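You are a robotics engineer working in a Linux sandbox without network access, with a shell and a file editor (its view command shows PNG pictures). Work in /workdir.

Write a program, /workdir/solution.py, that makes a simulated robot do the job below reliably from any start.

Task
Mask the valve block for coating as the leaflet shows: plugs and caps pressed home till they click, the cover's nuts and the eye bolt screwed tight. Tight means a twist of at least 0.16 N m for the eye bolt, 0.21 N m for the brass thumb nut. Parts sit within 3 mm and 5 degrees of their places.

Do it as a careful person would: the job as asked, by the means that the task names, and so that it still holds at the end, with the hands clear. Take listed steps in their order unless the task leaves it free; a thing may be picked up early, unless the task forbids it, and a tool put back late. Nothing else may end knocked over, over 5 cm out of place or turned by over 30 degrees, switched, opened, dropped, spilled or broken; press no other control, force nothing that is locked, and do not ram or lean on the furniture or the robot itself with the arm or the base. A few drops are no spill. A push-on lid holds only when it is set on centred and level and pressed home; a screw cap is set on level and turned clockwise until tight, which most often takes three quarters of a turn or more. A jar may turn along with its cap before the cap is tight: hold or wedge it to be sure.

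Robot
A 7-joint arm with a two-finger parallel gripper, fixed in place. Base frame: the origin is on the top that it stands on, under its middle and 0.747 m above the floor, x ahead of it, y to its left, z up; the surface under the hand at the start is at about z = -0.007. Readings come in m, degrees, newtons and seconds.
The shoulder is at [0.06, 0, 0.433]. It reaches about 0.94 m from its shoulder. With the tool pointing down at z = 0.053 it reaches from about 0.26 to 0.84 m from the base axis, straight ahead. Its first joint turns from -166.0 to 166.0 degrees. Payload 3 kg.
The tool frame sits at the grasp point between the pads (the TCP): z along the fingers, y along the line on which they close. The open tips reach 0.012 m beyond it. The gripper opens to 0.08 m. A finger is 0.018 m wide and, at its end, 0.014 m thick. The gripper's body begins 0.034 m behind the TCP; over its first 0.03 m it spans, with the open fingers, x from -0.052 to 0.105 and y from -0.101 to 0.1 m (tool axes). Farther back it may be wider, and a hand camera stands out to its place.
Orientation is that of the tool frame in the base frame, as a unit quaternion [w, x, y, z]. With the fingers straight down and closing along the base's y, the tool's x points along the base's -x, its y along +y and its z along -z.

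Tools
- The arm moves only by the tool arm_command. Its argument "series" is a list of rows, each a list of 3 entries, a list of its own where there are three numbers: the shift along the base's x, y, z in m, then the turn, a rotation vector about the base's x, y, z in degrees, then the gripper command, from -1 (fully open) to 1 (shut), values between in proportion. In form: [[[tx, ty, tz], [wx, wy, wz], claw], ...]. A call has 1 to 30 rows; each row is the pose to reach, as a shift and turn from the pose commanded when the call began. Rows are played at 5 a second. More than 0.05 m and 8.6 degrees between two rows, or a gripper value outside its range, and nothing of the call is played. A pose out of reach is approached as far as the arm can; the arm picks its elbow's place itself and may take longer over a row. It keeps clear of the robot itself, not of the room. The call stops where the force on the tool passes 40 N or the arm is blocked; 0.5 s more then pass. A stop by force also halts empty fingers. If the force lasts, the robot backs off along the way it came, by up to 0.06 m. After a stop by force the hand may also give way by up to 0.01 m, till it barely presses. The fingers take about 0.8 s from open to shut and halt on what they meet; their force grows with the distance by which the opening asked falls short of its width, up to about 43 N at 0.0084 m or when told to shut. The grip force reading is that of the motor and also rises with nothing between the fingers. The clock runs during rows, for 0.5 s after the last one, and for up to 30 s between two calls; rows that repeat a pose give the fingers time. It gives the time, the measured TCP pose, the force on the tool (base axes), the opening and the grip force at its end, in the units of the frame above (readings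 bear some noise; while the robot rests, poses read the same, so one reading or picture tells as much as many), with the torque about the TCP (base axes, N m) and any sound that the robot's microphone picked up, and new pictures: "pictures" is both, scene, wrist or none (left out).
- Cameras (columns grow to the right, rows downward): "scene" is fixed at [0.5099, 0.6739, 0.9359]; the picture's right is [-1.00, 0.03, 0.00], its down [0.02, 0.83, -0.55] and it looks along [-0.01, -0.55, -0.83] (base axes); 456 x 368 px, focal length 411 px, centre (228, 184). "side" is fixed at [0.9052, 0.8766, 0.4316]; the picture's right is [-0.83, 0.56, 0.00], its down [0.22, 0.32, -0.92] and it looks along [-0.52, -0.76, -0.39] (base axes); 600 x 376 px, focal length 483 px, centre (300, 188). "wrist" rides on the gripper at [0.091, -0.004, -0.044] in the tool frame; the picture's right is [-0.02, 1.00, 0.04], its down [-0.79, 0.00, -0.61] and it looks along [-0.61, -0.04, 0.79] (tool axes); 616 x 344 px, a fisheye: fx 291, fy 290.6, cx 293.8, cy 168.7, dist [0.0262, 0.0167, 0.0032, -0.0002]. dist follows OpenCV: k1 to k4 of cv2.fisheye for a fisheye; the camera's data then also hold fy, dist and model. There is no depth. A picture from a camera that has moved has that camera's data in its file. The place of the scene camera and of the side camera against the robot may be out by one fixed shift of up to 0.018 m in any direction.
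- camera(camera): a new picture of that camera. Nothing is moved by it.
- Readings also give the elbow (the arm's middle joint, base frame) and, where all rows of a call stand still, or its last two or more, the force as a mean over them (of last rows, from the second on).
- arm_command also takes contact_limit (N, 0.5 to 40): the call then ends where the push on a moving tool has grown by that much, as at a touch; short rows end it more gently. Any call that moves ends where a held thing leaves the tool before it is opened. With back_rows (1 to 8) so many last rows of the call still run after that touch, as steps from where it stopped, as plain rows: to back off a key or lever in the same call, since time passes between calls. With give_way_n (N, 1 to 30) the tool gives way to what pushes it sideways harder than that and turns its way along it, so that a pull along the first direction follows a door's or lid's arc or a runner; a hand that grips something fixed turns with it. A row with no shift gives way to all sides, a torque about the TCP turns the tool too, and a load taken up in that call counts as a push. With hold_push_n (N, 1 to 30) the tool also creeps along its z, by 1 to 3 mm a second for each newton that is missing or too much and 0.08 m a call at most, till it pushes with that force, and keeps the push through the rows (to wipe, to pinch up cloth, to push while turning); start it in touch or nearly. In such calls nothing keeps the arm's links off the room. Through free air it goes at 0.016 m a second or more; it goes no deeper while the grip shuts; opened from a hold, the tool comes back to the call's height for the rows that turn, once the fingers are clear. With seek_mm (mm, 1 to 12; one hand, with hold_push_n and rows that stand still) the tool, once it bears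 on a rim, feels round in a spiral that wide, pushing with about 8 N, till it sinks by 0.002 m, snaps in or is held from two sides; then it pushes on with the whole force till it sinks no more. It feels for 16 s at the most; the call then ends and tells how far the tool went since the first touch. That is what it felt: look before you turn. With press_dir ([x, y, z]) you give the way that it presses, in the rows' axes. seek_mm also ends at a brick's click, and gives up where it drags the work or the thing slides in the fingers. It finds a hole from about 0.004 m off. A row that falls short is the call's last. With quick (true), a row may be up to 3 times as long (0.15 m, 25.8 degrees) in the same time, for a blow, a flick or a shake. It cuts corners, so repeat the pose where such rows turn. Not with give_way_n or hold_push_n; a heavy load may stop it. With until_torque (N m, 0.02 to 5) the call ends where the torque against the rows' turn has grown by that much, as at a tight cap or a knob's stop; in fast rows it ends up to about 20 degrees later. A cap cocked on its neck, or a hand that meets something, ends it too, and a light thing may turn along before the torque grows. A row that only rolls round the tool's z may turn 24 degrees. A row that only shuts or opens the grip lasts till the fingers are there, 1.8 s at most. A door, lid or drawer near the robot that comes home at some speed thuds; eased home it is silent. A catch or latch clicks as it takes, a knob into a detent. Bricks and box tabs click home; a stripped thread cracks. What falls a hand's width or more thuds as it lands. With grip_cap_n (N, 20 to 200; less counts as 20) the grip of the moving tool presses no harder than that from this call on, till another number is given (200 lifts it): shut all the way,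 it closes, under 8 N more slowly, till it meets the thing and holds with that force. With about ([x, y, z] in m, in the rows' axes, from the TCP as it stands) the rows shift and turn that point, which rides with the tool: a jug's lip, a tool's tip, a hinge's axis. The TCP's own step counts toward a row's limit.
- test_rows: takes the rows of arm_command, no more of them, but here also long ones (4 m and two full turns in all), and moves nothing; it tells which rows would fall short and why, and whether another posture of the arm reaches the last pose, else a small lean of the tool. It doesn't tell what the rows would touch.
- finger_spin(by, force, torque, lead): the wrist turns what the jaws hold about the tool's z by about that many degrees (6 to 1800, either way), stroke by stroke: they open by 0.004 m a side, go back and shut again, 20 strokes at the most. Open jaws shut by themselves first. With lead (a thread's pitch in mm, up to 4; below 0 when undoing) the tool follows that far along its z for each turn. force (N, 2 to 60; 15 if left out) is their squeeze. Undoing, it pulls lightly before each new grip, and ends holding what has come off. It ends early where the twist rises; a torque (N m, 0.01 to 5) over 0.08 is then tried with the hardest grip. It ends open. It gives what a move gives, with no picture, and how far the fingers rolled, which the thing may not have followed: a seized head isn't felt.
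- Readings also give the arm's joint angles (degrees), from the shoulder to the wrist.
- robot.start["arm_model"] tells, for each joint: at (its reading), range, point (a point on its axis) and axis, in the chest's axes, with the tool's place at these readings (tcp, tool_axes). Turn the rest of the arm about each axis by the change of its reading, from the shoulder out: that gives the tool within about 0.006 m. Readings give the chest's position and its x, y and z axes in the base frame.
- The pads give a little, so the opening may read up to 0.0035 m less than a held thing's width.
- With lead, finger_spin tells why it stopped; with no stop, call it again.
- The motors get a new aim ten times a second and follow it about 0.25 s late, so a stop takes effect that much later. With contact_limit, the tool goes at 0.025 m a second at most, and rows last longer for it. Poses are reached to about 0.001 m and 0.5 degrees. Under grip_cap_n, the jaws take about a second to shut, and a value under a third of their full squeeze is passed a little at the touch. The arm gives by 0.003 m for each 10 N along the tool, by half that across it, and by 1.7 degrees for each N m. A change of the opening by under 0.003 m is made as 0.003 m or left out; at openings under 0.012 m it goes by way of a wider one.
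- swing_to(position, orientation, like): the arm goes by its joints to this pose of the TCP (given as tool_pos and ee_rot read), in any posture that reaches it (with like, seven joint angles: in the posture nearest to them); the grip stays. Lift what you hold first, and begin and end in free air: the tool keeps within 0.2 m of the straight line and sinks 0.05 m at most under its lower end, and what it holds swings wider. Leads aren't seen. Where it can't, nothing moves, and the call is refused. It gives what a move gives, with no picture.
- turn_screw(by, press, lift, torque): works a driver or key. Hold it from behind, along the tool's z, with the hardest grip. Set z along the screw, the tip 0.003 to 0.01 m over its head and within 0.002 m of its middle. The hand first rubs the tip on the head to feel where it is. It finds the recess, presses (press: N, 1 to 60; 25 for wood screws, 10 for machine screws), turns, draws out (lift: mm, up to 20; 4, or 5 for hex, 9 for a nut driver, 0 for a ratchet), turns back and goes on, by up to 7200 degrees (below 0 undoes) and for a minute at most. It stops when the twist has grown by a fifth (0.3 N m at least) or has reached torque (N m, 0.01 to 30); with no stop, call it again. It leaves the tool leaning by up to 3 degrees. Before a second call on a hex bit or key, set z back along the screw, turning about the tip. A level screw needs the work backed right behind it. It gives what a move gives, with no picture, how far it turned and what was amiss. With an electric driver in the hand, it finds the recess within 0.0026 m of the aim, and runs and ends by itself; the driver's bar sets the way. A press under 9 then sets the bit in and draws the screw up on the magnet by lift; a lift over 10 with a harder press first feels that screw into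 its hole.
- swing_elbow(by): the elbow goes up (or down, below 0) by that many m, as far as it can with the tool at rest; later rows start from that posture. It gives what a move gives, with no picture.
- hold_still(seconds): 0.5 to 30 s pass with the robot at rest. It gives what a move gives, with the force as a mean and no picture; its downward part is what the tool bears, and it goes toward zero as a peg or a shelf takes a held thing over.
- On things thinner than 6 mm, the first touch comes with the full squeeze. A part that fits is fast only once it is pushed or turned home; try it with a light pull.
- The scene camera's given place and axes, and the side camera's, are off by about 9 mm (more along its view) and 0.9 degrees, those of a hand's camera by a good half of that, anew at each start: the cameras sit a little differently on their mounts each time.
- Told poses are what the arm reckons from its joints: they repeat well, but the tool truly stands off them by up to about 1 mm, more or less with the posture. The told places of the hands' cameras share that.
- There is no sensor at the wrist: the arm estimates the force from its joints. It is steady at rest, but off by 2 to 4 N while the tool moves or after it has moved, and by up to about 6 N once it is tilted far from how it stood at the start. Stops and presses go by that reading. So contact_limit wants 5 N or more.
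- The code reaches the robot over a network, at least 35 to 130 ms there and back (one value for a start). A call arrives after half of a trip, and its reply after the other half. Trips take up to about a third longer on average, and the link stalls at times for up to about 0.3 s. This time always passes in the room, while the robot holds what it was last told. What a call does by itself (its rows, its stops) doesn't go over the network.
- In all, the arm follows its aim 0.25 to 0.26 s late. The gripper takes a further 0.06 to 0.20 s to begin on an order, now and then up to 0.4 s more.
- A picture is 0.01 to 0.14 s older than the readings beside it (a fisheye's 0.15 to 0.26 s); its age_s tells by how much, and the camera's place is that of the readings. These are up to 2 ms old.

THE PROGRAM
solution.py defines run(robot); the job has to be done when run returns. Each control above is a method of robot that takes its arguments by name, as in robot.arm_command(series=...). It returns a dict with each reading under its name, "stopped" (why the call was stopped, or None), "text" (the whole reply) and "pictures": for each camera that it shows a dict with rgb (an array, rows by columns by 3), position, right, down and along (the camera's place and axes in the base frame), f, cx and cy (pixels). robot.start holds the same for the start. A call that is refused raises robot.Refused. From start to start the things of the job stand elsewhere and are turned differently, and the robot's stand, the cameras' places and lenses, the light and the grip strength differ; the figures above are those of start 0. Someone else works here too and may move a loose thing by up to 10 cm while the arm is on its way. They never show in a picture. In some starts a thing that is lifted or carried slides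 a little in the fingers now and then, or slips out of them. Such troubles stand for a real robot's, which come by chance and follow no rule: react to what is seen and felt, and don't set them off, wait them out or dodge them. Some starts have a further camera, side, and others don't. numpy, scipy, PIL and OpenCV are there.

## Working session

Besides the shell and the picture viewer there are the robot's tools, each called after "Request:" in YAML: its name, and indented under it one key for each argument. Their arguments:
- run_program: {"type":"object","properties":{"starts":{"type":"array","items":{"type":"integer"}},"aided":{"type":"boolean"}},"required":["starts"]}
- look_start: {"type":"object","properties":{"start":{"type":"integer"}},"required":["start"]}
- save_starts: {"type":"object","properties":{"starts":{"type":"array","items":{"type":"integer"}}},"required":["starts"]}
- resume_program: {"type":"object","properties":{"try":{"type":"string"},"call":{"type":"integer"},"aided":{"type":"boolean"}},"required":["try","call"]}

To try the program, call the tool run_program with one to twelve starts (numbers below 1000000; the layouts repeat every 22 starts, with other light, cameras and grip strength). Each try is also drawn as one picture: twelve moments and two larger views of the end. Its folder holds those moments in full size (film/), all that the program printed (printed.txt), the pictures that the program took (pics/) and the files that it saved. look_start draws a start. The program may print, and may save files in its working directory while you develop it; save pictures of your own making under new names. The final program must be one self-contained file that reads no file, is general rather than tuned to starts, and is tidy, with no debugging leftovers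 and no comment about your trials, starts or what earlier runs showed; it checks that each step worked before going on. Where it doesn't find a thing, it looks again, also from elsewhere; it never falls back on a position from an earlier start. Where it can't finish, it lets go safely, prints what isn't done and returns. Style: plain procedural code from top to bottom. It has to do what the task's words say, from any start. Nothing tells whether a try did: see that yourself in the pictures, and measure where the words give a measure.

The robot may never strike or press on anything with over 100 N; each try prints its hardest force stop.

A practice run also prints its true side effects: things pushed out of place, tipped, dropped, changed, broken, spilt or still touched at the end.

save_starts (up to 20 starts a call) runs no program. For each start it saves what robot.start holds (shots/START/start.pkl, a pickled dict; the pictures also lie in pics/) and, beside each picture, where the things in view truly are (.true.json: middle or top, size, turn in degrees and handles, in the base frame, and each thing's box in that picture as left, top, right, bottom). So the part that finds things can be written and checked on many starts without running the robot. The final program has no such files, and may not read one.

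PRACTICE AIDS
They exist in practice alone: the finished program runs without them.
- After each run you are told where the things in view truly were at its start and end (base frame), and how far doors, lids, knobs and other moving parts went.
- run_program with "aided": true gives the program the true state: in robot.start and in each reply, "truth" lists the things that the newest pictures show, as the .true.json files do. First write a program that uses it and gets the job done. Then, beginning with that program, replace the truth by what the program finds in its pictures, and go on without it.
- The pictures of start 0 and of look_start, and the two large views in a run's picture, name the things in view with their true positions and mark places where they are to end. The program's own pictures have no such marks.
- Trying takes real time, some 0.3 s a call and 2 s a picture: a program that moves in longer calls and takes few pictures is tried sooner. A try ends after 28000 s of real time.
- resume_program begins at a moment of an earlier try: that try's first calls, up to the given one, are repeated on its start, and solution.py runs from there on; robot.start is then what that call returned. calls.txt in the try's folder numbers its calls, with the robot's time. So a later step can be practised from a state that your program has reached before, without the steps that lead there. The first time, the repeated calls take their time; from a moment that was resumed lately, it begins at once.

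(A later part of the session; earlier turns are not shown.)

```bash
cd /workdir && cat src/h_parts.py src/i_fit.py src/j_survey.py
```

```text
# ---------------------------------------------------------------- the parts

def lathe(*rings):
    """A convex round piece from its rings, each as radius and height in mm."""
    return np.vstack([circle(radius, 24) + UP * height for radius, height in rings]) / 1000


def plug(colour, tip, stem, flange, lying):
    pieces = [lathe((tip, 0), (stem - 0.4, 3), (stem, 12)), lathe((flange, 12), (flange, 15)),
              lathe((5.5, 15), (5.5, 33))]
    return Record(colour=colour, pieces=pieces, tilts=lying + (0, 180))


def ring_pieces(radius, thickness, height):
    section = circle(thickness, 10) + [radius, 0, 0]
    return [(np.vstack([section @ turn('y', a), section @ turn('y', a + 20)]) + UP * height) / 1000
            for a in range(0, 360, 20)]


# A part's frame has z along its axis as fitted, from its lowest point. It can rest at the given
# tilts of that axis from the upright; it then leans about its x.
KINDS = {
    'red': plug('red', 6.5, 9.3, 12.5, (90, 111, 72)),
    'blue': plug('blue', 4.2, 6.5, 9.5, (102.5, 72)),
    'green': plug('green', 2.2, 4.4, 7.5, (96, 72)),
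    'cap': Record(colour='yellow', tilts=(90, 0, 180), pieces=[lathe((7.7, 0), (7.7, 23.3), (6, 25))]),
    'nut': Record(colour='yellow', tilts=(0, 90, 180),
                  pieces=[lathe((8, 0), (8, 5)), lathe((12.6, 5), (12.6, 17))]),
    'eye bolt': Record(colour='grey', tilts=(101,), pieces=[
        lathe((3.4, 0), (3.4, 12)), lathe((9.5, 12), (9.5, 16)), *ring_pieces(12.3, 4.2, 32.5)]),
    'cover': Record(colour='grey', tilts=(0,),
                    pieces=[box_skin(box(pose(), (-0.022, -0.05, 0), (0.022, 0.05, 0.013)), 0.013)]),
}
HUES = {'red': (1.0, -0.2), 'blue': (-0.42, 0.47), 'green': (-0.54, -0.47), 'yellow': (0.28, -1.08),
        'grey': (0.04, 0.01)}
# The areas in square mm that the parts may show to a camera. From afar, a nut passes for a cap.
AREAS = {'red': (280, 1400), 'blue': (120, 900), 'green': (110, 900), 'cap': (130, 1300),
         'eye bolt': (300, 1600), 'cover': (2200, 6500)}
SURROUND = np.vstack([circle(0.06), circle(0.08)])


def shape(job, kind):
    return [job.size * piece for piece in KINDS[kind].pieces]


def height_of(job, kind):
    return np.vstack(shape(job, kind))[:, 2].max()


def is_fitted(job, part):
    return part.seat is not None and part.seat not in job.seats


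def part_boxes(job, part):
    if part.T is None:
        reach = 0.056 if part.kind == 'cover' else 0.028 if part.kind == 'eye bolt' else 0.017
        return [box(pose(at=part.at), (-reach, -reach, -0.01), (reach, reach, 0.018))]
    pieces = shape(job, part.kind)
    pieces = pieces[:2] + [np.vstack(pieces[2:])] if len(pieces) > 3 else pieces
    return [box(part.T, piece.min(0), piece.max(0)) for piece in pieces]


def hue_of(log):
    """Red and blue against green."""
    return log[..., ::2] - log[..., 1:2]


def colour_share(job, hue, colour, ground):
    """About 1 where a hue is that colour's, and 0 or less where it is the ground's or another part's."""
    own = np.array(job.hues[colour])
    others = [ground] + [other for name, other in job.hues.items() if name != colour]
    return np.min([(hue - other) @ (own - other) / length(own - other) ** 2 for other in others], 0)


def learn_ground(job, views):
    """The hues of the bench and of the block in this light."""
    rim = to_base(job.block, circle(1, 60) * [0.19, 0.12, 0] - UP * BLOCK[2])
    top = to_base(job.block, circle(1, 30) * [0.06, 0.05, 0])
    for name, points in (('bench', rim), ('grey', top)):
        seen = [hue_of(sample(view.log, project(view, points)))[sample(view.free, project(view, points)) > 0.99]
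                for view in views]
        job.hues[name] = np.median(np.vstack(seen), 0)


def floor_under(job, point):
    """The height of the face that a thing at this point would lie on."""
    for solid in (block_body(job), job.holder):
        if solid and np.all(np.abs(to_local(solid.T, point)[:2]) < solid.half[:2]):
            return solid.T[2, 3] + solid.half[2]
    return job.bench


def on_block(job, point):
    return bool(np.all(np.abs(to_local(job.block, point)[:2]) < job.size * BLOCK[:2] / 2))


def covered_by(job, view, parts):
    """The pixels that parts cover, with a margin of about 2 mm."""
    margin = 0.002 * np.vstack([circle(1, 6), UP, -UP])[:, None]
    return outline_mask(view, [(to_base(part.T, piece[::2]) + margin).reshape(-1, 3)
                               for part in parts for piece in shape(job, part.kind)
                               if angle_between(view.T[:3, 2], part.at - view.T[:3, 3]) < 70], 1)


def spot_parts(job, view, free):
    """Patches of the parts' colours and sizes in a view: (kind, middle, hue)."""
    hue, found = hue_of(view.log), []
    masks = {colour: colour_share(job, hue, colour, job.hues['bench']) > 0.5 for colour in HUES}
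    coloured = masks['red'] | masks['blue'] | masks['green'] | masks['yellow']
    masks['grey'] = grown(grown(masks['grey'] & ~grown(coloured, 2), 2), -2)
    block = hidden_by(view, [block_body(job), *block_fittings(job)], 2)
    ground = (length(hue - job.hues['bench']) < 0.17) | block | hidden_by(view, [job.holder], 2)
    inner = grown(np.pad(free[1:-1, 1:-1], 1), -1)
    free = free & ~covered_by(job, view, [part for part in job.parts if part.seat])
    for colour, mask in masks.items():
        mask = mask & free & ~block if colour == 'grey' else mask & free
        count, labels, stats, middles = cv2.connectedComponentsWithStats(mask.astype(np.uint8))
        cut = np.bincount(labels[~inner], minlength=count)
        compact = length(stats[:, 2:4]) ** 2 < 9 * stats[:, 4]
        for i in np.flatnonzero((stats[:, 4] > 20) & (cut < 4) & compact):
            for level in (job.block[2, 3], job.holder.T[2, 3] + job.holder.half[2], job.bench):
                at = on_level(view, middles[i], level + 0.01)
                if floor_under(job, at) >= level - 1e-6:
                    break
            area = stats[i, 4] * (1000 * length(view.T[:3, 3] - at) / view.focal[0] / job.size) ** 2
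            kinds = [kind for kind, (least, most) in AREAS.items()
                     if KINDS[kind].colour == colour and least < area < most]
            if kinds and well_seen(view, at):
                around = sample(np.float32(np.dstack([ground & free, free])), project(view, at + SURROUND))
                if around[:, 0].sum() > 0.6 * around[:, 1].sum():
                    found.append((kinds[0], at, np.median(hue[labels == i], 0)))
    return found


def well_seen(view, point):
    sight = view.T[:3, 3] - point
    return length(sight) < 0.72 and angle_between(sight, UP) < 58 and length(point[:2]) < 1.02


def update_parts(job, view):
    """Notes where a view shows loose parts, and forgets those that it shows to be gone."""
    free = (view.free > 0.5) & ~hidden_by(view, [job.leaflet, *STAND[:3]], 3)
    unseen = [part for part in job.parts if not part.seat]
    for kind, at, hue in spot_parts(job, view, free):
        alike = [part for part in unseen if length((part.at - at)[:2]) < 0.022
                 and (part.kind == kind or (part.kind, kind) == ('nut', 'cap'))]
        if alike:
            part = min(alike, key=lambda other: length(other.at - at))
            unseen = [other for other in unseen if other is not part]
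            if part.T is None or length((part.at - at)[:2]) > 0.012:
                part.at, part.T = (part.at + at) / 2, None
            part.trust = min(part.trust + 1, 4)
        else:
            job.parts.append(Record(kind=kind, at=at, T=None, hue=hue, trust=1, seat=None,
                                    misses=0, failures=0, turned=0))
    screens = [block_body(job), job.holder]
    for part in unseen:
        reach = 0.06 if part.kind == 'cover' else 0.03
        whole = sample(np.float32(free), project(view, part.at + circle(reach, 12))).min() > 0.99
        if whole and well_seen(view, part.at) and in_sight(view.T[:3, 3], part.at, screens):
            part.trust -= 1
    job.parts = [part for part in job.parts if part.trust > 0]


# ---------------------------------------------------------------- a part's pose from its outline

def close_up(view, middle, reach, half=110):
    """The part of a view around a point, as a camera without distortion would take it."""
    sight = middle - view.T[:3, 3]
    crop = Record(T=pose(turn_onto(view.T[:3, 2], sight) @ view.T[:3, :3], view.T[:3, 3]), fisheye=None,
                  focal=np.full(2, half * length(sight) / reach), centre=np.full(2, half - 0.5))
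    pixels = np.stack(np.meshgrid(np.arange(2 * half), np.arange(2 * half)), -1)
    source = project(view, view.T[:3, 3] + rays(crop, pixels))
    crop.rgb, crop.log = sample(view.rgb, source), sample(view.log, source)
    crop.free = sample(view.free, source) > 0.99
    return crop


def part_crop(job, view, kind, middle):
    """A close-up with a vote for each pixel: 1 where it shows such a part, -1 where it does not."""
    colour = KINDS[kind].colour
    crop = close_up(view, middle, {'cover': 0.085, 'eye bolt': 0.045}.get(kind, 0.033))
    for solid in (block_body(job), job.holder):
        sides = np.trunc(np.clip(to_local(solid.T, [middle, view.T[:3, 3]]) / solid.half, -1, 1))
        if sides[0].any() and (colour == 'grey' or not np.any(sides[0] * sides[1] > 0)):
            crop.free &= ~hidden_by(crop, [solid], 2)
    crop.free &= ~covered_by(job, crop, [part for part in job.parts if is_fitted(job, part) and part.kind != 'cover'])
    hue = hue_of(crop.log)
    if crop.free.mean() < 0.1:
        share = np.zeros(crop.free.shape)
    elif colour == 'grey':
        share = grey_share(job, crop, kind)
    else:
        share = colour_share(job, hue, colour, job.hues['bench'])
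        share /= np.clip(np.percentile(share[crop.free], 97), 0.8, 2)
    crop.votes = np.float32(np.clip((share - 0.42) * 6, -1, 1) * crop.free)
    return crop


def grey_share(job, crop, kind):
    """How much each pixel differs from the ground around it, towards grey or, for metal, in light."""
    hue, light = hue_of(crop.log), crop.log.mean(-1)
    ground = np.median(hue[crop.free], 0)
    share = colour_share(job, hue, 'grey', ground)
    share /= np.clip(np.percentile(share[crop.free], 97 if kind == 'eye bolt' else 92), 0.6, 2)
    if kind == 'eye bolt':
        share += 0.5 * np.clip(light - np.median(light[crop.free]), -1, 0.6)
    return share


def silhouette(crop, pieces, T):
    local = to_local(crop.T, to_base(T, np.vstack(pieces)))
    pixels = np.round(16 * (crop.centre + crop.focal * local[:, :2] / local[:, 2:])).astype(np.int32)
    mask = np.zeros(crop.free.shape, np.uint8)
    for corners in np.split(pixels, np.cumsum([len(piece) for piece in pieces])[:-1]):
        cv2.fillConvexPoly(mask, cv2.convexHull(corners), 1, shift=4)
    return mask


def overlap(crops, pieces, T):
    """How well the outline at a pose agrees with the votes, from 0 to 1."""
    common, joint = 0, 1.0
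    for crop in crops:
        mask = silhouette(crop, pieces, T)
        yes, no = np.array(cv2.mean(crop.split_votes, mask)[:2]) * cv2.countNonZero(mask)
        common, joint = common + yes, joint + crop.all_for + no
    return common / joint


def keep_patch(crop, middle):
    """Drops the votes for all but the large patch nearest to a point; gives that patch's middle pixel."""
    count, labels, stats, middles = cv2.connectedComponentsWithStats(np.uint8(grown(crop.votes > 0, 3)))
    away = length(middles - project(crop, middle))
    best = np.argmax(np.r_[0.1, stats[1:, 4] / (1 + (away[1:] / 40) ** 2)])
    crop.votes[(labels != best) & (crop.votes > 0)] = 0
    crop.split_votes = np.dstack([np.maximum(crop.votes, 0), np.maximum(-crop.votes, 0)])
    crop.all_for = crop.split_votes[..., 0].sum()
    return middles[best]


def resting_pose(job, kind, x, y, yaw, tilt, floor):
    """The pose of a part that rests on a floor with its middle over x, y."""
    R = turn('z', yaw) @ turn('x', tilt)
    middle = R[:, 2] * height_of(job, kind) / 2
    return pose(R, (x - middle[0], y - middle[1], floor - (np.vstack(shape(job, kind)) @ R[2]).min()))


def middle_of(job, kind, T):
    return to_base(T, UP * height_of(job, kind) / 2)


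def fit_resting(job, views, kind, near):
    """The ways in which a part may rest near a point, or stand in an open seat: a list of (overlap, pose)."""
    pieces, floor = shape(job, kind), floor_under(job, near)
    crops = [part_crop(job, view, kind, near) for view in views]
    pixels = [keep_patch(crop, near) for crop in crops]
    seen = on_level(crops[0], pixels[0], floor + 0.009)
    starts = []
    for tilt in KINDS[kind].tilts:
        span = 180 if kind == 'cover' else 360 if tilt % 180 else 1
        trials = []
        for yaw in range(0, span, 10):
            T = resting_pose(job, kind, seen[0], seen[1], yaw, tilt, floor)
            rows, columns = np.nonzero(silhouette(crops[0], pieces, T))
            if len(rows):
                x, y, _ = 2 * seen - on_level(crops[0], [columns.mean(), rows.mean()], seen[2])
                trials.append((overlap(crops, pieces, resting_pose(job, kind, x, y, yaw, tilt, floor)), x, y, yaw, tilt))
        trials.sort(reverse=True)
        starts += trials[:1] + [trial for trial in trials if abs(wrapped(trial[3] - trials[0][3])) > 120][:1]
    fits = []
    for _, x, y, yaw, tilt in sorted(starts, reverse=True)[:4]:
        found, score = polish(lambda p: overlap(crops, pieces, resting_pose(job, kind, *p, tilt, floor)),
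                              [x, y, yaw], [0.001, 0.001, 5], 90)
        fits.append((score, resting_pose(job, kind, *found, tilt, floor)))
    for seat in job.seats:
        T = seat_pose(job, seat)
        if seat.kind == kind and length((T[:3, 3] - near)[:2]) < 0.015:
            showing = [np.maximum(piece, [-1, -1, job.block[2, 3] - T[2, 3]]) for piece in pieces]
            fits.append((overlap(crops, showing, T) + 0.04, T))
    return fits or [(0, pose(at=near))]


def outline_match(crop, mask):
    """The share of a mask's outline along which a close-up shows an edge."""
    my, mx = np.gradient(blurred(np.float32(mask), 1))
    rim = (np.hypot(mx, my) > 0.2) & crop.free
    nx, ny = unit(np.c_[mx[rim], my[rim]]).T[..., None]
    gy, gx = (slope[rim] for slope in np.gradient(blurred(crop.log, 1.5), axis=(0, 1)))
    across, along = length(gx * nx + gy * ny) ** 2, length(gx * ny - gy * nx) ** 2
    return np.sum(across / (across + 3 * along + 0.03 ** 2)) / (len(across) + 10)


def refit(job, view, kind, placed, steps):
    """The best overlap and its three values p, for a part that is at about placed(p = 0).
    The overlap is None where most of the part is hidden."""
    middle, pieces = middle_of(job, kind, placed(np.zeros(3))), shape(job, kind)
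    crop = part_crop(job, view, kind, middle)
    if np.mean(crop.free[silhouette(crop, pieces, placed(np.zeros(3))) > 0]) < 0.5:
        return None, np.zeros(3)
    keep_patch(crop, middle)
    found, score = polish(lambda p: overlap([crop], pieces, placed(p)), np.zeros(3), steps, 90)
    return score, found


# ---------------------------------------------------------------- getting to know the bench

def new_job(robot):
    start = robot.start
    job = Record(robot=robot, limits=np.array(start['arm_model']['range'], float), claw=-1.0,
                 hues=dict(HUES), seats=list_seats(), filled=set(), failed_postures=[],
                 held=None, in_hand=None, clicked=False, deadline=3600, chance=np.random.default_rng(0))
    take_readings(job, start)
    job.aim, job.goal = job.tool, job.q
    job.mount = inverse(job.tool) @ make_view(start['pictures']['wrist']).told
    scene = make_view(start['pictures']['scene'])
    job.middle = turn('z', bearing(on_level(scene, scene.centre, 0))) @ [0.45, 0, 0]
    job.room = ConvexHull([(-0.08, 0), (-0.08, 0.09), (0.06, 0), (0.06, 0.09)])
    extend_room(job, [circle(0.1) + job.middle, circle(0.05) + job.tool[:3, 3]])
    return job


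def locate_block(job):
    """Looks over the bench from high up until the block is seen."""
    best = 0.35
    for side, far in ((0, 1), (25, 1.1), (-25, 1.1), (0, 1.4), (55, 1), (-55, 1)):
        spot = turn('z', side) @ job.middle * [far, far, 1]
        score, block, size = find_block(look_at(job, spot, 0.48), spot + UP * BLOCK[2], 0.42)
        if score > best:
            best, job.block, job.size = score, block, size
        if best > 0.7:
            break
    if job.block is None:
        raise Trouble('the valve block is not to be seen')
    job.middle = to_base(job.block, (0, -0.08, 0))
    extend_room(job, to_base(job.block, circle(1) * [0.22, 0.2, 0] + [0, -0.08, 0]))


def overview(job, x, y, side=(0, 0, 1), distance=0.46):
    """A look from high up at a place on the bench, given in the block's frame."""
    spot = to_base(job.block, (x, y, -BLOCK[2]))
    spot[:2] *= max(1, 0.33 / length(spot[:2]))
    return look_at(job, spot, distance, job.block[:3, :3] @ side)


def locate_holder(job, views):
    """Finds the holder in the views, and adds further ones while it is in doubt."""
    for place in ((0.25, -0.05, (-0.3, -0.3, 1)), (0.4, -0.1, (-0.3, 0, 1)), (0, -0.2), (-0.25, -0.1)):
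        score, job.holder = find_holder(job, views)
        if score > 0.3:
            break
        views.append(overview(job, *place))


def measure_block(job, views):
    """Looks closely at the block from several sides, to fix its place and the camera's seat."""
    views = list(views)
    facing = bearing(job.block[:3, 3])
    for turned, side in ((75, (0, 0, 1)), (60, (0.4, 0.5, 1)), (0, (0.7, 0, 1)), (0, (-0.4, 0, 1)),
                         (-60, (0.4, -0.5, 1)), (-75, (0, 0, 1))):
        view = look_at(job, to_base(job.block, (0.03, 0, 0)), 0.19, turn('z', facing) @ side, facing + turned)
        view.holes, view.pixels = sight_holes(job, view, 0.008, job.block)
        views.append(view)
        calibrate(job, views)
    for view in views:
        view.holes, view.pixels = sight_holes(job, view, 0.002, job.block)
    if calibrate(job, views) > 0.6 or sum(len(view.holes) for view in views[-6:]) < 20:
        raise Trouble('the holes of the block do not fit its pattern')
    job.calibrated = True
    return views


def look_over_block(job, distance=0.21, side=UP):
    across = bearing(job.block[:, 1])
    facing = bearing(job.block[:, 3]) + wrapped(across - bearing(job.block[:, 3]), 180)
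    return look_at(job, to_base(job.block, (0.025, 0, 0)), distance, job.block[:3, :3] @ side, facing)


def set_lookout(job):
    """Notes a pose above the block and where the holes appear from it. In later looks from
    the same pose, the small errors of arm and camera drop out."""
    view = look_over_block(job)
    numbers, pixels = sight_holes(job, view, 0.002, job.block)
    job.lookout = Record(T=job.aim, q=job.q, block=job.block, places=job.size * HOLE_PLACES)
    job.lookout.places[numbers] = to_local(job.block, on_level(view, pixels, job.block[2, 3]))


def block_by_holes(job, view, guess, search):
    """The block's pose from the empty holes in one view, or None if they are too few or disagree."""
    numbers, pixels = sight_holes(job, view, search, guess)
    known, seen = job.lookout.places[numbers], on_level(view, pixels, guess[2, 3])
    while len(known) > 1 and np.ptp(known[:, 0]) > 0.07:
        a, b = known - known.mean(0), seen - seen.mean(0)
        R = turn('z', bearing([np.sum(a * b), np.cross(a, b)[:, 2].sum()]))
        misfits = length(a @ R.T - b)
        if misfits.max() < 0.0007:
            return pose(R, seen.mean(0) - R @ known.mean(0))
        known, seen = known[misfits < misfits.max()], seen[misfits < misfits.max()]
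    return None


def place_block(job, block):
    """Takes note of a new pose of the block, with all that is in it."""
    change, job.block = block @ inverse(job.block), block
    for part in job.parts:
        if part.seat:
            part.T, part.at = change @ part.T, to_base(change, part.at)


def check_block(job):
    """Looks whether the block or the holder has slid, and whether anything lies on the block."""
    travel(job, job.lookout.T, job.lookout.q)
    view = look(job)
    block = block_by_holes(job, view, job.block, 0.004)
    yaws = bearing(job.block[:, 0]) + np.arange(-45, 46, 3)
    for place in ((0.3,), (0.25, (0, -0.3, 1)), (0.22, (0.3, 0, 1)), (0.4,)):
        if block is None:
            view = look_over_block(job, *place)
            block = block_by_holes(job, view, find_block(view, job.block[:3, 3], 0.3, job.filled, yaws)[1], 0.008)
    if block is None:
        raise Trouble('the holes of the block are not to be seen')
    place_block(job, block)
    shown, match = holder_in_view(job, view, job.holder)
    if shown > 0.4 and match < 0.35:
        locate_holder(job, [overview(job, *place) for place in ((0.33, 0.03), (0.25, -0.15), (0.1, -0.1))])
    update_parts(job, view)
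    if length((block - job.lookout.block)[:3, 3]) > 0.02:
        set_lookout(job)


def survey(job):
    """Finds the block, the leaflet, the holder and the parts."""
    vars(job).update(camera_fix=pose(), calibrated=False, bench=-0.005, block=None, leaflet=None, holder=None, parts=[])
    locate_block(job)
    views = [overview(job, *place) for place in (
        (-0.3, -0.08), (-0.12, 0.12, (0, -0.35, 1)), (0, -0.12), (0.12, 0.12, (0, -0.35, 1)),
        (0.33, 0.03), (0.25, -0.15))]
    for view in views:
        score, block, _ = find_block(view, job.block[:3, 3], 0.2)
        same = score > 0.3 and length((block - job.block)[:3, 3]) < 0.04
        view.holes, view.pixels = sight_holes(job, view, 0.008, block) if same else ([], np.zeros((0, 2)))
    calibrate(job, views)
    for x in (-0.25, 0.25, 0):
        score, leaflet = find_leaflet(job, views)
        if score > 0.33:
            break
        views.append(overview(job, x, 0.2, (0, -0.5, 1), 0.55))
    else:
        raise Trouble('the leaflet is not to be seen')
    job.leaflet = leaflet
    locate_holder(job, views)
    views = measure_block(job, views)
    job.holder = find_holder(job, views[:-6])[1]
    learn_ground(job, views)
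    for view in views:
        blank_hand(view, job.mount @ job.camera_fix, FULL_OPENING, 8)
        update_parts(job, view)
    known = np.vstack([part.at for part in job.parts if part.trust > 1] + [box_skin(block_body(job), 1)])
    job.worktop, job.first_block = ConvexHull(known[:, :2]), job.block
    extend_room(job, known)
    set_lookout(job)
```

```bash
cd /workdir && cat src/k_grasp.py src/l_find.py src/lz_draw.py
```

```text
# ---------------------------------------------------------------- choosing grasps

HOVER = 0.04
PLAY = 0.016
LEAST_GAP = 0.0008


def grip_width(job, kind):
    return job.size * {'cap': 0.0154, 'nut': 0.0265, 'eye bolt': 0.034, 'cover': 0.044}.get(kind, 0.011)


def tilt_of(T):
    return angle_between(T[:3, 2], UP)


def grasp(job, kind, slant, spin=0):
    """The tool's pose in a part's frame: the fingers come in at `slant` to its axis and close across it,
    with the camera on the side of the part's lower end."""
    ahead = TIP * np.cos(np.radians(slant)) + 0.009 * abs(np.sin(np.radians(slant)))
    height = {'cap': 0.008 + ahead, 'nut': 0.003 + ahead, 'cover': 0.002 + ahead,
              'eye bolt': job.size * 0.0325 + 0.002}.get(kind, job.size * 0.015 + 0.0015 + ahead)
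    return pose(turn('z', spin - 90) @ turn('y', 180 - slant), UP * height)


def off_floor(job, T, opening):
    """A grasp, raised if the fingertips would meet the face below."""
    tips = to_base(T, [(x, y, TIP) for x in (-0.009, 0.009) for y in (-0.014 - opening / 2, 0.014 + opening / 2)])
    return shifted(T, UP * max(floor_under(job, T[:3, 3]) + 0.001 - tips[:, 2].min(), 0))


def hand_gaps(job, solids, poses, openings):
    """The least gap that the hand leaves as it sinks into each of the poses; -1 where it is out of reach."""
    gaps = np.full(len(poses), -1.0)
    for i in np.unique(postures(job, poses)[0]):
        gaps[i] = hand_clearance(job, poses[i], openings[i], solids)
        for rise in (HOVER, HOVER / 2) if gaps[i] > -0.005 else ():
            gaps[i] = min(gaps[i], hand_clearance(job, shifted(poses[i], UP * rise), openings[i], solids))
    return gaps


def from_overhead(job, part, poses, opening, costs=0, least=LEAST_GAP):
    """Yields those of the poses that the hand can sink into from above, the roomiest and easiest first."""
    poses = np.reshape(poses, (-1, 4, 4))
    openings = np.zeros(len(poses)) + opening
    gaps = hand_gaps(job, obstacles(job, part), poses, openings)
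    usable = np.flatnonzero(gaps > least)
    for way in reachable(job, poses[usable], (costs + 0.002 / np.maximum(gaps, 1e-4))[usable]):
        way.index = usable[way.index]
        way.opening, way.above = openings[way.index], shifted(way.T, UP * HOVER)
        way.q = nearest_posture(job, way.above, way.q)
        if way.q is not None:
            yield way


def first(ways):
    return next(ways, None)


def seat_pose(job, seat):
    return job.block @ pose(at=job.size * seat.at)


def way_to_seat(job, part, seat, in_hand, least=LEAST_GAP):
    """The best tool pose that has a part in its seat, when it is held like that, or None."""
    spins = np.arange(0, 360, 180 if part.kind == 'cover' else 7.5)
    poses = seat_pose(job, seat) @ pose(turn('z', spins)) @ inverse(in_hand)
    return first(from_overhead(job, part, poses, grip_width(job, part.kind) + PLAY / 2, 0, least))


def needs_turning(kind, T):
    """Whether a part has to be turned over on the bench first. Caps and nuts are fitted from upright."""
    return tilt_of(T) > (20 if kind in ('cap', 'nut') else 150)


def opening_for(job, kind, T):
    return grip_width(job, kind) + PLAY + 0.01 * (tilt_of(T) > 150)


def turning_grasps(job, kind, T):
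    """Grasps that slant so far that the hand can tip a part towards upright, and their costs."""
    lying, found = tilt_of(T) < 150, []
    at = to_base(T, UP * (0.0175 if lying else 0.008))
    for pitch, cost in ((-52, 0), (-45, 0.3), (30, 0), (23, 0.5)):
        for heading in [90 * np.sign(pitch)] if lying else range(0, 360, 30):
            tool = pose(tool_turn(bearing(T[:, 0]) + heading, pitch), at)
            found.append((inverse(T) @ off_floor(job, tool, opening_for(job, kind, T)), cost))
    return found


def fitting_grasps(job, part, T, seat):
    """The grasps (in its frame) by which a part that lies at T could go to its seat, or be turned
    over if it needs that, and their costs."""
    tilt, opening, found = tilt_of(T), opening_for(job, part.kind, T), []
    if needs_turning(part.kind, T):
        return turning_grasps(job, part.kind, T)
    if tilt < 20:
        spins = range(0, 360, 180 if part.kind in ('cover', 'eye bolt') else 30)
        for slant in (0, -20, 20, -40):
            way = way_to_seat(job, part, seat, inverse(grasp(job, part.kind, slant)))
            found += [(grasp(job, part.kind, slant, spin), way.cost + abs(slant) / 10) for spin in spins if way]
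    else:
        for pitch in (35, 42, 48, 53):
            held = grasp(job, part.kind, tilt - pitch)
            held[1, 3] = (off_floor(job, T @ held, opening) - T @ held)[2, 3] / T[2, 1]
            way = way_to_seat(job, part, seat, inverse(held))
            found += [(held, way.cost)] if way else []
    return found


def way_to_fit(job, part, seat):
    """The best way to take a part by one of its fitting grasps, or None."""
    grasps = fitting_grasps(job, part, part.T, seat)
    return first(from_overhead(job, part, [part.T @ held for held, _ in grasps],
                               opening_for(job, part.kind, part.T), np.array([cost for _, cost in grasps])))


def shifting_grip(job, part, corners, skew, pitch, lean, offset):
    """A grip on a part that is only to be laid elsewhere: the tool's pose, the opening and the cost.
    `skew` is its heading against the part's length, `offset` its place along that heading, from -1 to 1."""
    heading, lying = bearing(part.T[:, 0]) - 90 + skew, 20 < tilt_of(part.T) < 150
    askew = abs(wrapped(skew, 180)) if lying or part.kind == 'cover' else 0
    at, (along, across, _) = part.at, turn('z', heading).T
    if askew < 20 and part.kind not in ('cap', 'nut', 'cover') and tilt_of(part.T) < 150:
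        at = to_base(part.T, UP * job.size * (0.0325 if part.kind == 'eye bolt' else 0.026))
    reach = 0.035 if part.kind == 'cover' and askew < 40 else 0.014 if lying and askew < 20 else 0.008
    at = at + offset * reach * along
    between = np.r_[0, (corners[np.abs((corners - at) @ along) < 0.016] - at) @ across]
    at, opening = at + across * (between.max() + between.min()) / 2, np.ptp(between) + 0.008 + abs(lean) / 5000
    cost = abs(pitch) / 60 + (abs(lean) + min(askew, 110 - askew)) / 15 + 2 * offset ** 2
    T = off_floor(job, pose(tool_turn(heading, pitch, lean), at), opening)
    pads = to_base(T, [[(x, y * np.ptp(between), TIP) for x in (-0.009, 0.009)] for y in (-0.5, 0.5)])
    both_hold = pads[..., 2].min(1).max() < part.at[2] + 0.001
    return T, opening, cost if opening < FULL_OPENING and both_hold else np.inf


def way_to_shift(job, part):
    """The best way to take a part just to lay it elsewhere, or None. Square grips are tried first,
    then others, and last such as lie close to the roomiest of these."""
    corners, pitches = to_base(part.T, np.vstack(shape(job, part.kind))), (-53, -45, -30, -15, 0, 10, 20, 30)
    trials = np.array(list(product((0, 180), pitches, (0, -10, 10), [0])))
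    for stage in range(6):
        grips = [(trial, *shifting_grip(job, part, corners, *trial)) for trial in trials]
        trials, poses, openings, costs = map(np.array, zip(*(grip for grip in grips if grip[3] < np.inf)))
        way = first(from_overhead(job, part, poses, openings, costs))
        if way and (stage or way.cost < 3.5):
            return way
        if stage:
            roomiest = trials[np.argsort(-hand_gaps(job, obstacles(job, part), poses, openings))[:25]]
            trials = job.chance.normal(np.repeat(roomiest, 30, 0), [5, 4, 4, 0.25])
            trials[:, 2:] = np.clip(trials[:, 2:], [-14, -1], [14, 1])
        else:
            trials = np.array(list(product(range(0, 360, 15), pitches, (0, -10, 10), (0, -0.5, 0.5, -1, 1))))
    return None


def righted(job):
    """The tool's turn that has the held part as nearly upright as the bench allows."""
    turns = tool_turn(0, np.arange(-60, 45))
    load = np.vstack([to_base(job.in_hand, np.vstack(shape(job, job.held.kind))), FINGER_SKIN])
    turns = turns[(turns[:, 2] @ HAND_SKIN.T).min(1) > (turns[:, 2] @ load.T).min(1) + 0.005]
    return turns[np.argmax(turns[:, 2] @ job.in_hand[:3, 2])]


def free_spots(job, part):
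    """Places on the bench with room around them, the handiest first."""
    grid = level_grid(np.r_[job.middle[:2], job.bench], 0.42, 0.02).reshape(-1, 3)
    gaps = [box_distance(solid, grid + UP * rise) for solid in obstacles(job, part) for rise in (0.01, 0.08)]
    gap = np.min(gaps + [depth_inside(job.worktop, grid) + 0.045], 0)
    cost = 0.1 / np.maximum(gap, 1e-3) + ((length(grid[:, :2]) - 0.52) / 0.22) ** 2
    spots = []
    for i in np.argsort(cost):
        if gap[i] > height_of(job, part.kind) and len(spots) < 18 and all(length(grid[i] - spot) > 0.05 for spot in spots):
            spots.append(grid[i])
    return spots


def way_to_lay(job, seat=None):
    """Where to lay the held part down; if a seat is given, so that it can be fitted from there."""
    part, opening = job.held, job.opening + PLAY
    load = to_base(job.in_hand, np.vstack(shape(job, part.kind)))
    height = 0.0005 - (np.vstack([load, finger_skin(opening)]) @ job.rest_turn[2]).min()
    turns, spots = turn('z', np.arange(0, 360, 20)) @ job.rest_turn, free_spots(job, part)
    lays = [pose(turns, spot + UP * height) for spot in spots]
    grasps = fitting_grasps(job, part, lays[0][0] @ job.in_hand, seat)[:4] if seat and lays else []
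    for k in range(0, len(lays) if grasps else 0, 3):
        some = np.vstack(lays[k:k + 3])
        picks = [T @ job.in_hand @ held for T in some for held, _ in grasps]
        costs = np.tile([cost for _, cost in grasps], len(some))
        for pick in from_overhead(job, part, picks, opening, costs):
            way = first(from_overhead(job, part, some[pick.index // len(grasps)], opening))
            if way:
                return way
    for poses in lays:
        way = first(from_overhead(job, part, poses, opening))
        if way:
            return way
    raise Trouble('there is no free place on the bench')


# ---------------------------------------------------------------- finding a part

def is_good_fit(kind, score):
    return score > {'eye bolt': 0.55, 'nut': 0.62}.get(kind, 0.75)


def likeliest(job, views, kinds, near):
    """The best fit among the given kinds, with some favour for a kind's usual tilt: (overlap, pose, kind)."""
    fits = [(score, T, kind) for kind in kinds for score, T in fit_resting(job, views, kind, near)]
    return max(fits, key=lambda fit: fit[0] + 0.03 * (abs(tilt_of(fit[1]) - KINDS[fit[2]].tilts[0]) < 1))


def mouth_darkness(job, view, T, end):
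    """How much darker than its rim the middle of a cap's end is."""
    light = [sample(view.log, project(view, to_base(T, job.size * circle(radius) + UP * end)))[:, :2].mean(-1)
             for radius in (0.002, 0.0055)]
    return np.median(light[1]) - np.median(light[0])


def with_mouth_found(job, view, T):
    """A cap's pose, turned end for end if the view shows that its mouth is at the other end."""
    top = height_of(job, 'cap')
    top_is_seen = to_local(T, view.T[:3, 3])[2] > top / 2
    mouth_is_seen = mouth_darkness(job, view, T, top * top_is_seen) > 0.15
    return T @ pose(turn('y', 180), UP * top) if top_is_seen == mouth_is_seen else T


def by_its_holes(job, view, kind, T):
    """The pose of an upright nut or cover, refined by the holes in its top; None where none is seen."""
    radius, places = (0.0045, (-0.0347, 0.0347)) if kind == 'cover' else (0.0037, (0,))
    expected = [to_base(T, (0, job.size * y, height_of(job, kind))) for y in places]
    pairs = [(at, measure_hole(view, at, job.size * radius, 0.004)) for at in expected]
    pairs = np.array([pair for pair in pairs if pair[1] is not None])
    if len(pairs) == 0:
        return None
    before, after = pairs.mean(0)
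    yaw = np.diff([bearing(line) for line in pairs[-1] - pairs[0]])[0]
    return pose(turn('z', yaw), after) @ pose(at=-before) @ T


def has_holes_up(kind, T):
    return kind in ('nut', 'cover') and tilt_of(T) < 20


def inspect(job, part):
    """Looks closely at a part, from above and then from one end, to learn what it is and how it lies."""
    distance = 0.2 if part.kind == 'cover' else 0.15
    part.T = part.seat = None
    views = [look_at(job, part.at, distance)]
    update_parts(job, views[0])
    score, T, kind = likeliest(job, views, ('cap', 'nut') if part.kind == 'cap' else [part.kind], part.at)
    if is_good_fit(kind, score + 0.05) and kind != 'cover':
        along = unit(T[:3, 2] * [1, 1, 0] + 0.01 * part.at)
        at = middle_of(job, kind, T)
        views.append(look_at(job, at, 0.13, [UP + 1.2 * along, UP - 1.2 * along]))
        score, T, kind = likeliest(job, views, [kind], at)
    if not is_good_fit(kind, score):
        raise Trouble(f'no {part.kind} is to be made out where one was seen')
    if kind == 'cap':
        T = with_mouth_found(job, views[1], T)
    refined = by_its_holes(job, views[0], kind, T) if has_holes_up(kind, T) else None
    part.kind, part.T = kind, T if refined is None else refined
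    part.at, part.trust, part.misses = middle_of(job, kind, part.T), 4, 0
    part.seat = first(seat for seat in job.seats if np.allclose(seat_pose(job, seat), T))
    extend_room(job, part.at)
    if part not in job.parts:
        job.parts.append(part)


def candidates(job, kind):
    """The parts not yet fitted that may be of a kind, the most promising first."""
    parts = [part for part in job.parts if not is_fitted(job, part)
             and (part.kind == kind or (part.kind, kind, part.T is None) == ('cap', 'nut', True))]
    return sorted(parts, key=lambda part: (part.misses // 2, not on_block(job, part.at), not part.seat,
                                           part.misses + part.failures, part.trust < 2, length(part.at - job.middle)))


def search(job, kind):
    """Looks over the bench until a further part of a kind turns up."""
    known = candidates(job, kind)
    x, y, _ = to_local(job.block, job.tool[:3, 3])
    places = [(x, y, UP, 0.3), (x, y)] + sorted(
        [(a, b) for a in (-0.3, -0.1, 0.1, 0.3, 0.5) for b in (-0.25, -0.05, 0.12)],
        key=lambda place: np.hypot(place[0] - x, place[1] - y))
    for place in places:
        try:
            update_parts(job, overview(job, *place))
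        except Trouble:
            continue
        if any(part not in known for part in candidates(job, kind)):
            return


def find_part(job, kind):
    """A part of a kind that stands in an open seat, or else a loose one, inspected."""
    for searches in range(4):
        if searches:
            search(job, kind)
        for _ in range(12):
            part = first(part for part in candidates(job, kind) if part.misses < 2 + searches)
            if part is None:
                break
            try:
                if not (part.seat and kind in TIGHT):
                    inspect(job, part)
            except Trouble:
                part.misses += 1
            if part.T is not None and part.kind == kind:
                return part
    raise Trouble(f'no {kind} is to be found that can be fitted')


# ---------------------------------------------------------------- drawing the block along

PUSH_GAP = 0.004


def stand_gap(job, block, places):
    """How far places in the block's frame are from under the robot's stand."""
    return box_distance(padded(STAND[0], UP), to_base(block, job.size * np.array(places))).min()


def room_to_work(job, block):
    """The room, up to 0.022 m, that the stand leaves the hand as it turns over the studs or holds the cover."""
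    return min(stand_gap(job, block, STUD_PLACES) - 0.04, stand_gap(job, block, (-0.2, 0, 0)), 0.022)


def displacement(job, block):
    """How far the block is from its first place, as a share of what is allowed."""
    change = inverse(job.first_block) @ block
    return max(length(change[:3, 3]) / 0.05, abs(bearing(change[:, 0])) / 30)


def block_holds(job):
    """Yields where the TCP can take the block along and in which direction, both in the block's frame,
    and whether it grips there. It grips a bare stud, or pushes on a side of the block or the fastened cover."""
    for seat in job.seats:
        if seat.kind in ('cap', 'nut') and all(part.seat is not seat for part in job.parts):
            for direction in circle(1, 24):
                yield job.size * np.r_[seat.at[:2], 0.022], direction, True
    for outward in circle(1, 4):
        yield outward * (job.size * BLOCK / 2 + PUSH_GAP + 0.009) + UP * 0.005, -outward, False
    if not job.seats:
        yield np.array([job.size * FLANGE[1][0] + PUSH_GAP + 0.009, 0, 0.02]), np.array([-1, 0, 0]), False


def block_moves(job, merit):
    """Yields the ways to slide the block that raise its merit."""
    skin = to_local(job.block, box_skin(block_body(job), 0.04))
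    loose = np.reshape([part.at for part in job.parts if not on_block(job, part.at)], (-1, 3))
    for (at, direction, grips), far in product(block_holds(job), np.arange(0.01, 0.125, 0.01)):
        lever, by = at * [1, 1, 0], far * direction
        R = turn_by(np.degrees(np.cross(lever, by)) / (lever @ lever + (BLOCK[0] / 2) ** 2))
        after = job.block @ pose(R, lever + by - R @ lever)
        if all(box_distance(solid, to_base(after, skin)).min() > 0.008 for solid in (job.leaflet, job.holder)):
            jostled = np.all(np.abs(to_local(after, loose)) < job.size * BLOCK / 2 + 0.02, 1).sum()
            gain = merit(after) - merit(job.block) - 0.15 * far - 0.005 * jostled
            if gain > 0:
                yield Record(gain=gain, at=to_base(job.block, at), grips=grips, after=after,
                             by=job.block[:3, :3] @ (by if grips else by + PUSH_GAP * direction))


def draw_block(job, merit):
    """Slides the block to where its merit, a function of its pose that counts in metres, is highest."""
    turned, pitch = (v.ravel() for v in np.meshgrid(np.arange(0, 360, 15.0), [0, -20, -40]))
    solids = STAND + [padded(job.leaflet, 0.015), job.holder]
    for plan in sorted(block_moves(job, merit), key=lambda plan: -plan.gain)[:40]:
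        holds = pose(tool_turn(bearing(plan.by) + turned, pitch), plan.at)
        usable = hand_gaps(job, solids, shifted(holds, plan.by), [0.028] * len(holds)) > 0.004
        usable &= plan.grips | (turned % 180 == 0)
        costs = np.abs(wrapped(turned + 90, 180)) / 45 - pitch / 40
        way = first(from_overhead(job, None, holds[usable], 0.028, costs[usable]))
        if way:
            set_fingers(job, way.opening)
            travel(job, way.above, way.q)
            approach(job, way.T)
            set_fingers(job, 0 if plan.grips else way.opening)
            move(job, shifted(way.T, plan.by), 0.004)
            set_fingers(job, way.opening)
            move(job, shifted(job.tool, -0.003 * unit(plan.by)))
            place_block(job, plan.after)
            rise(job)
            return check_block(job)
    raise Trouble('the block cannot be slid to a better place')


def put_block_back(job):
    """Draws the block back towards its first place, but not so far that its parts meet the stand."""
    def merit(block):
        return min(0.05 * (1 - displacement(job, block)), stand_gap(job, block, STUD_PLACES) - 0.016)

    for _ in range(4):
        if displacement(job, job.block) < 0.9:
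            return
        draw_block(job, merit)
    raise Trouble('the block is not back in its place')
```

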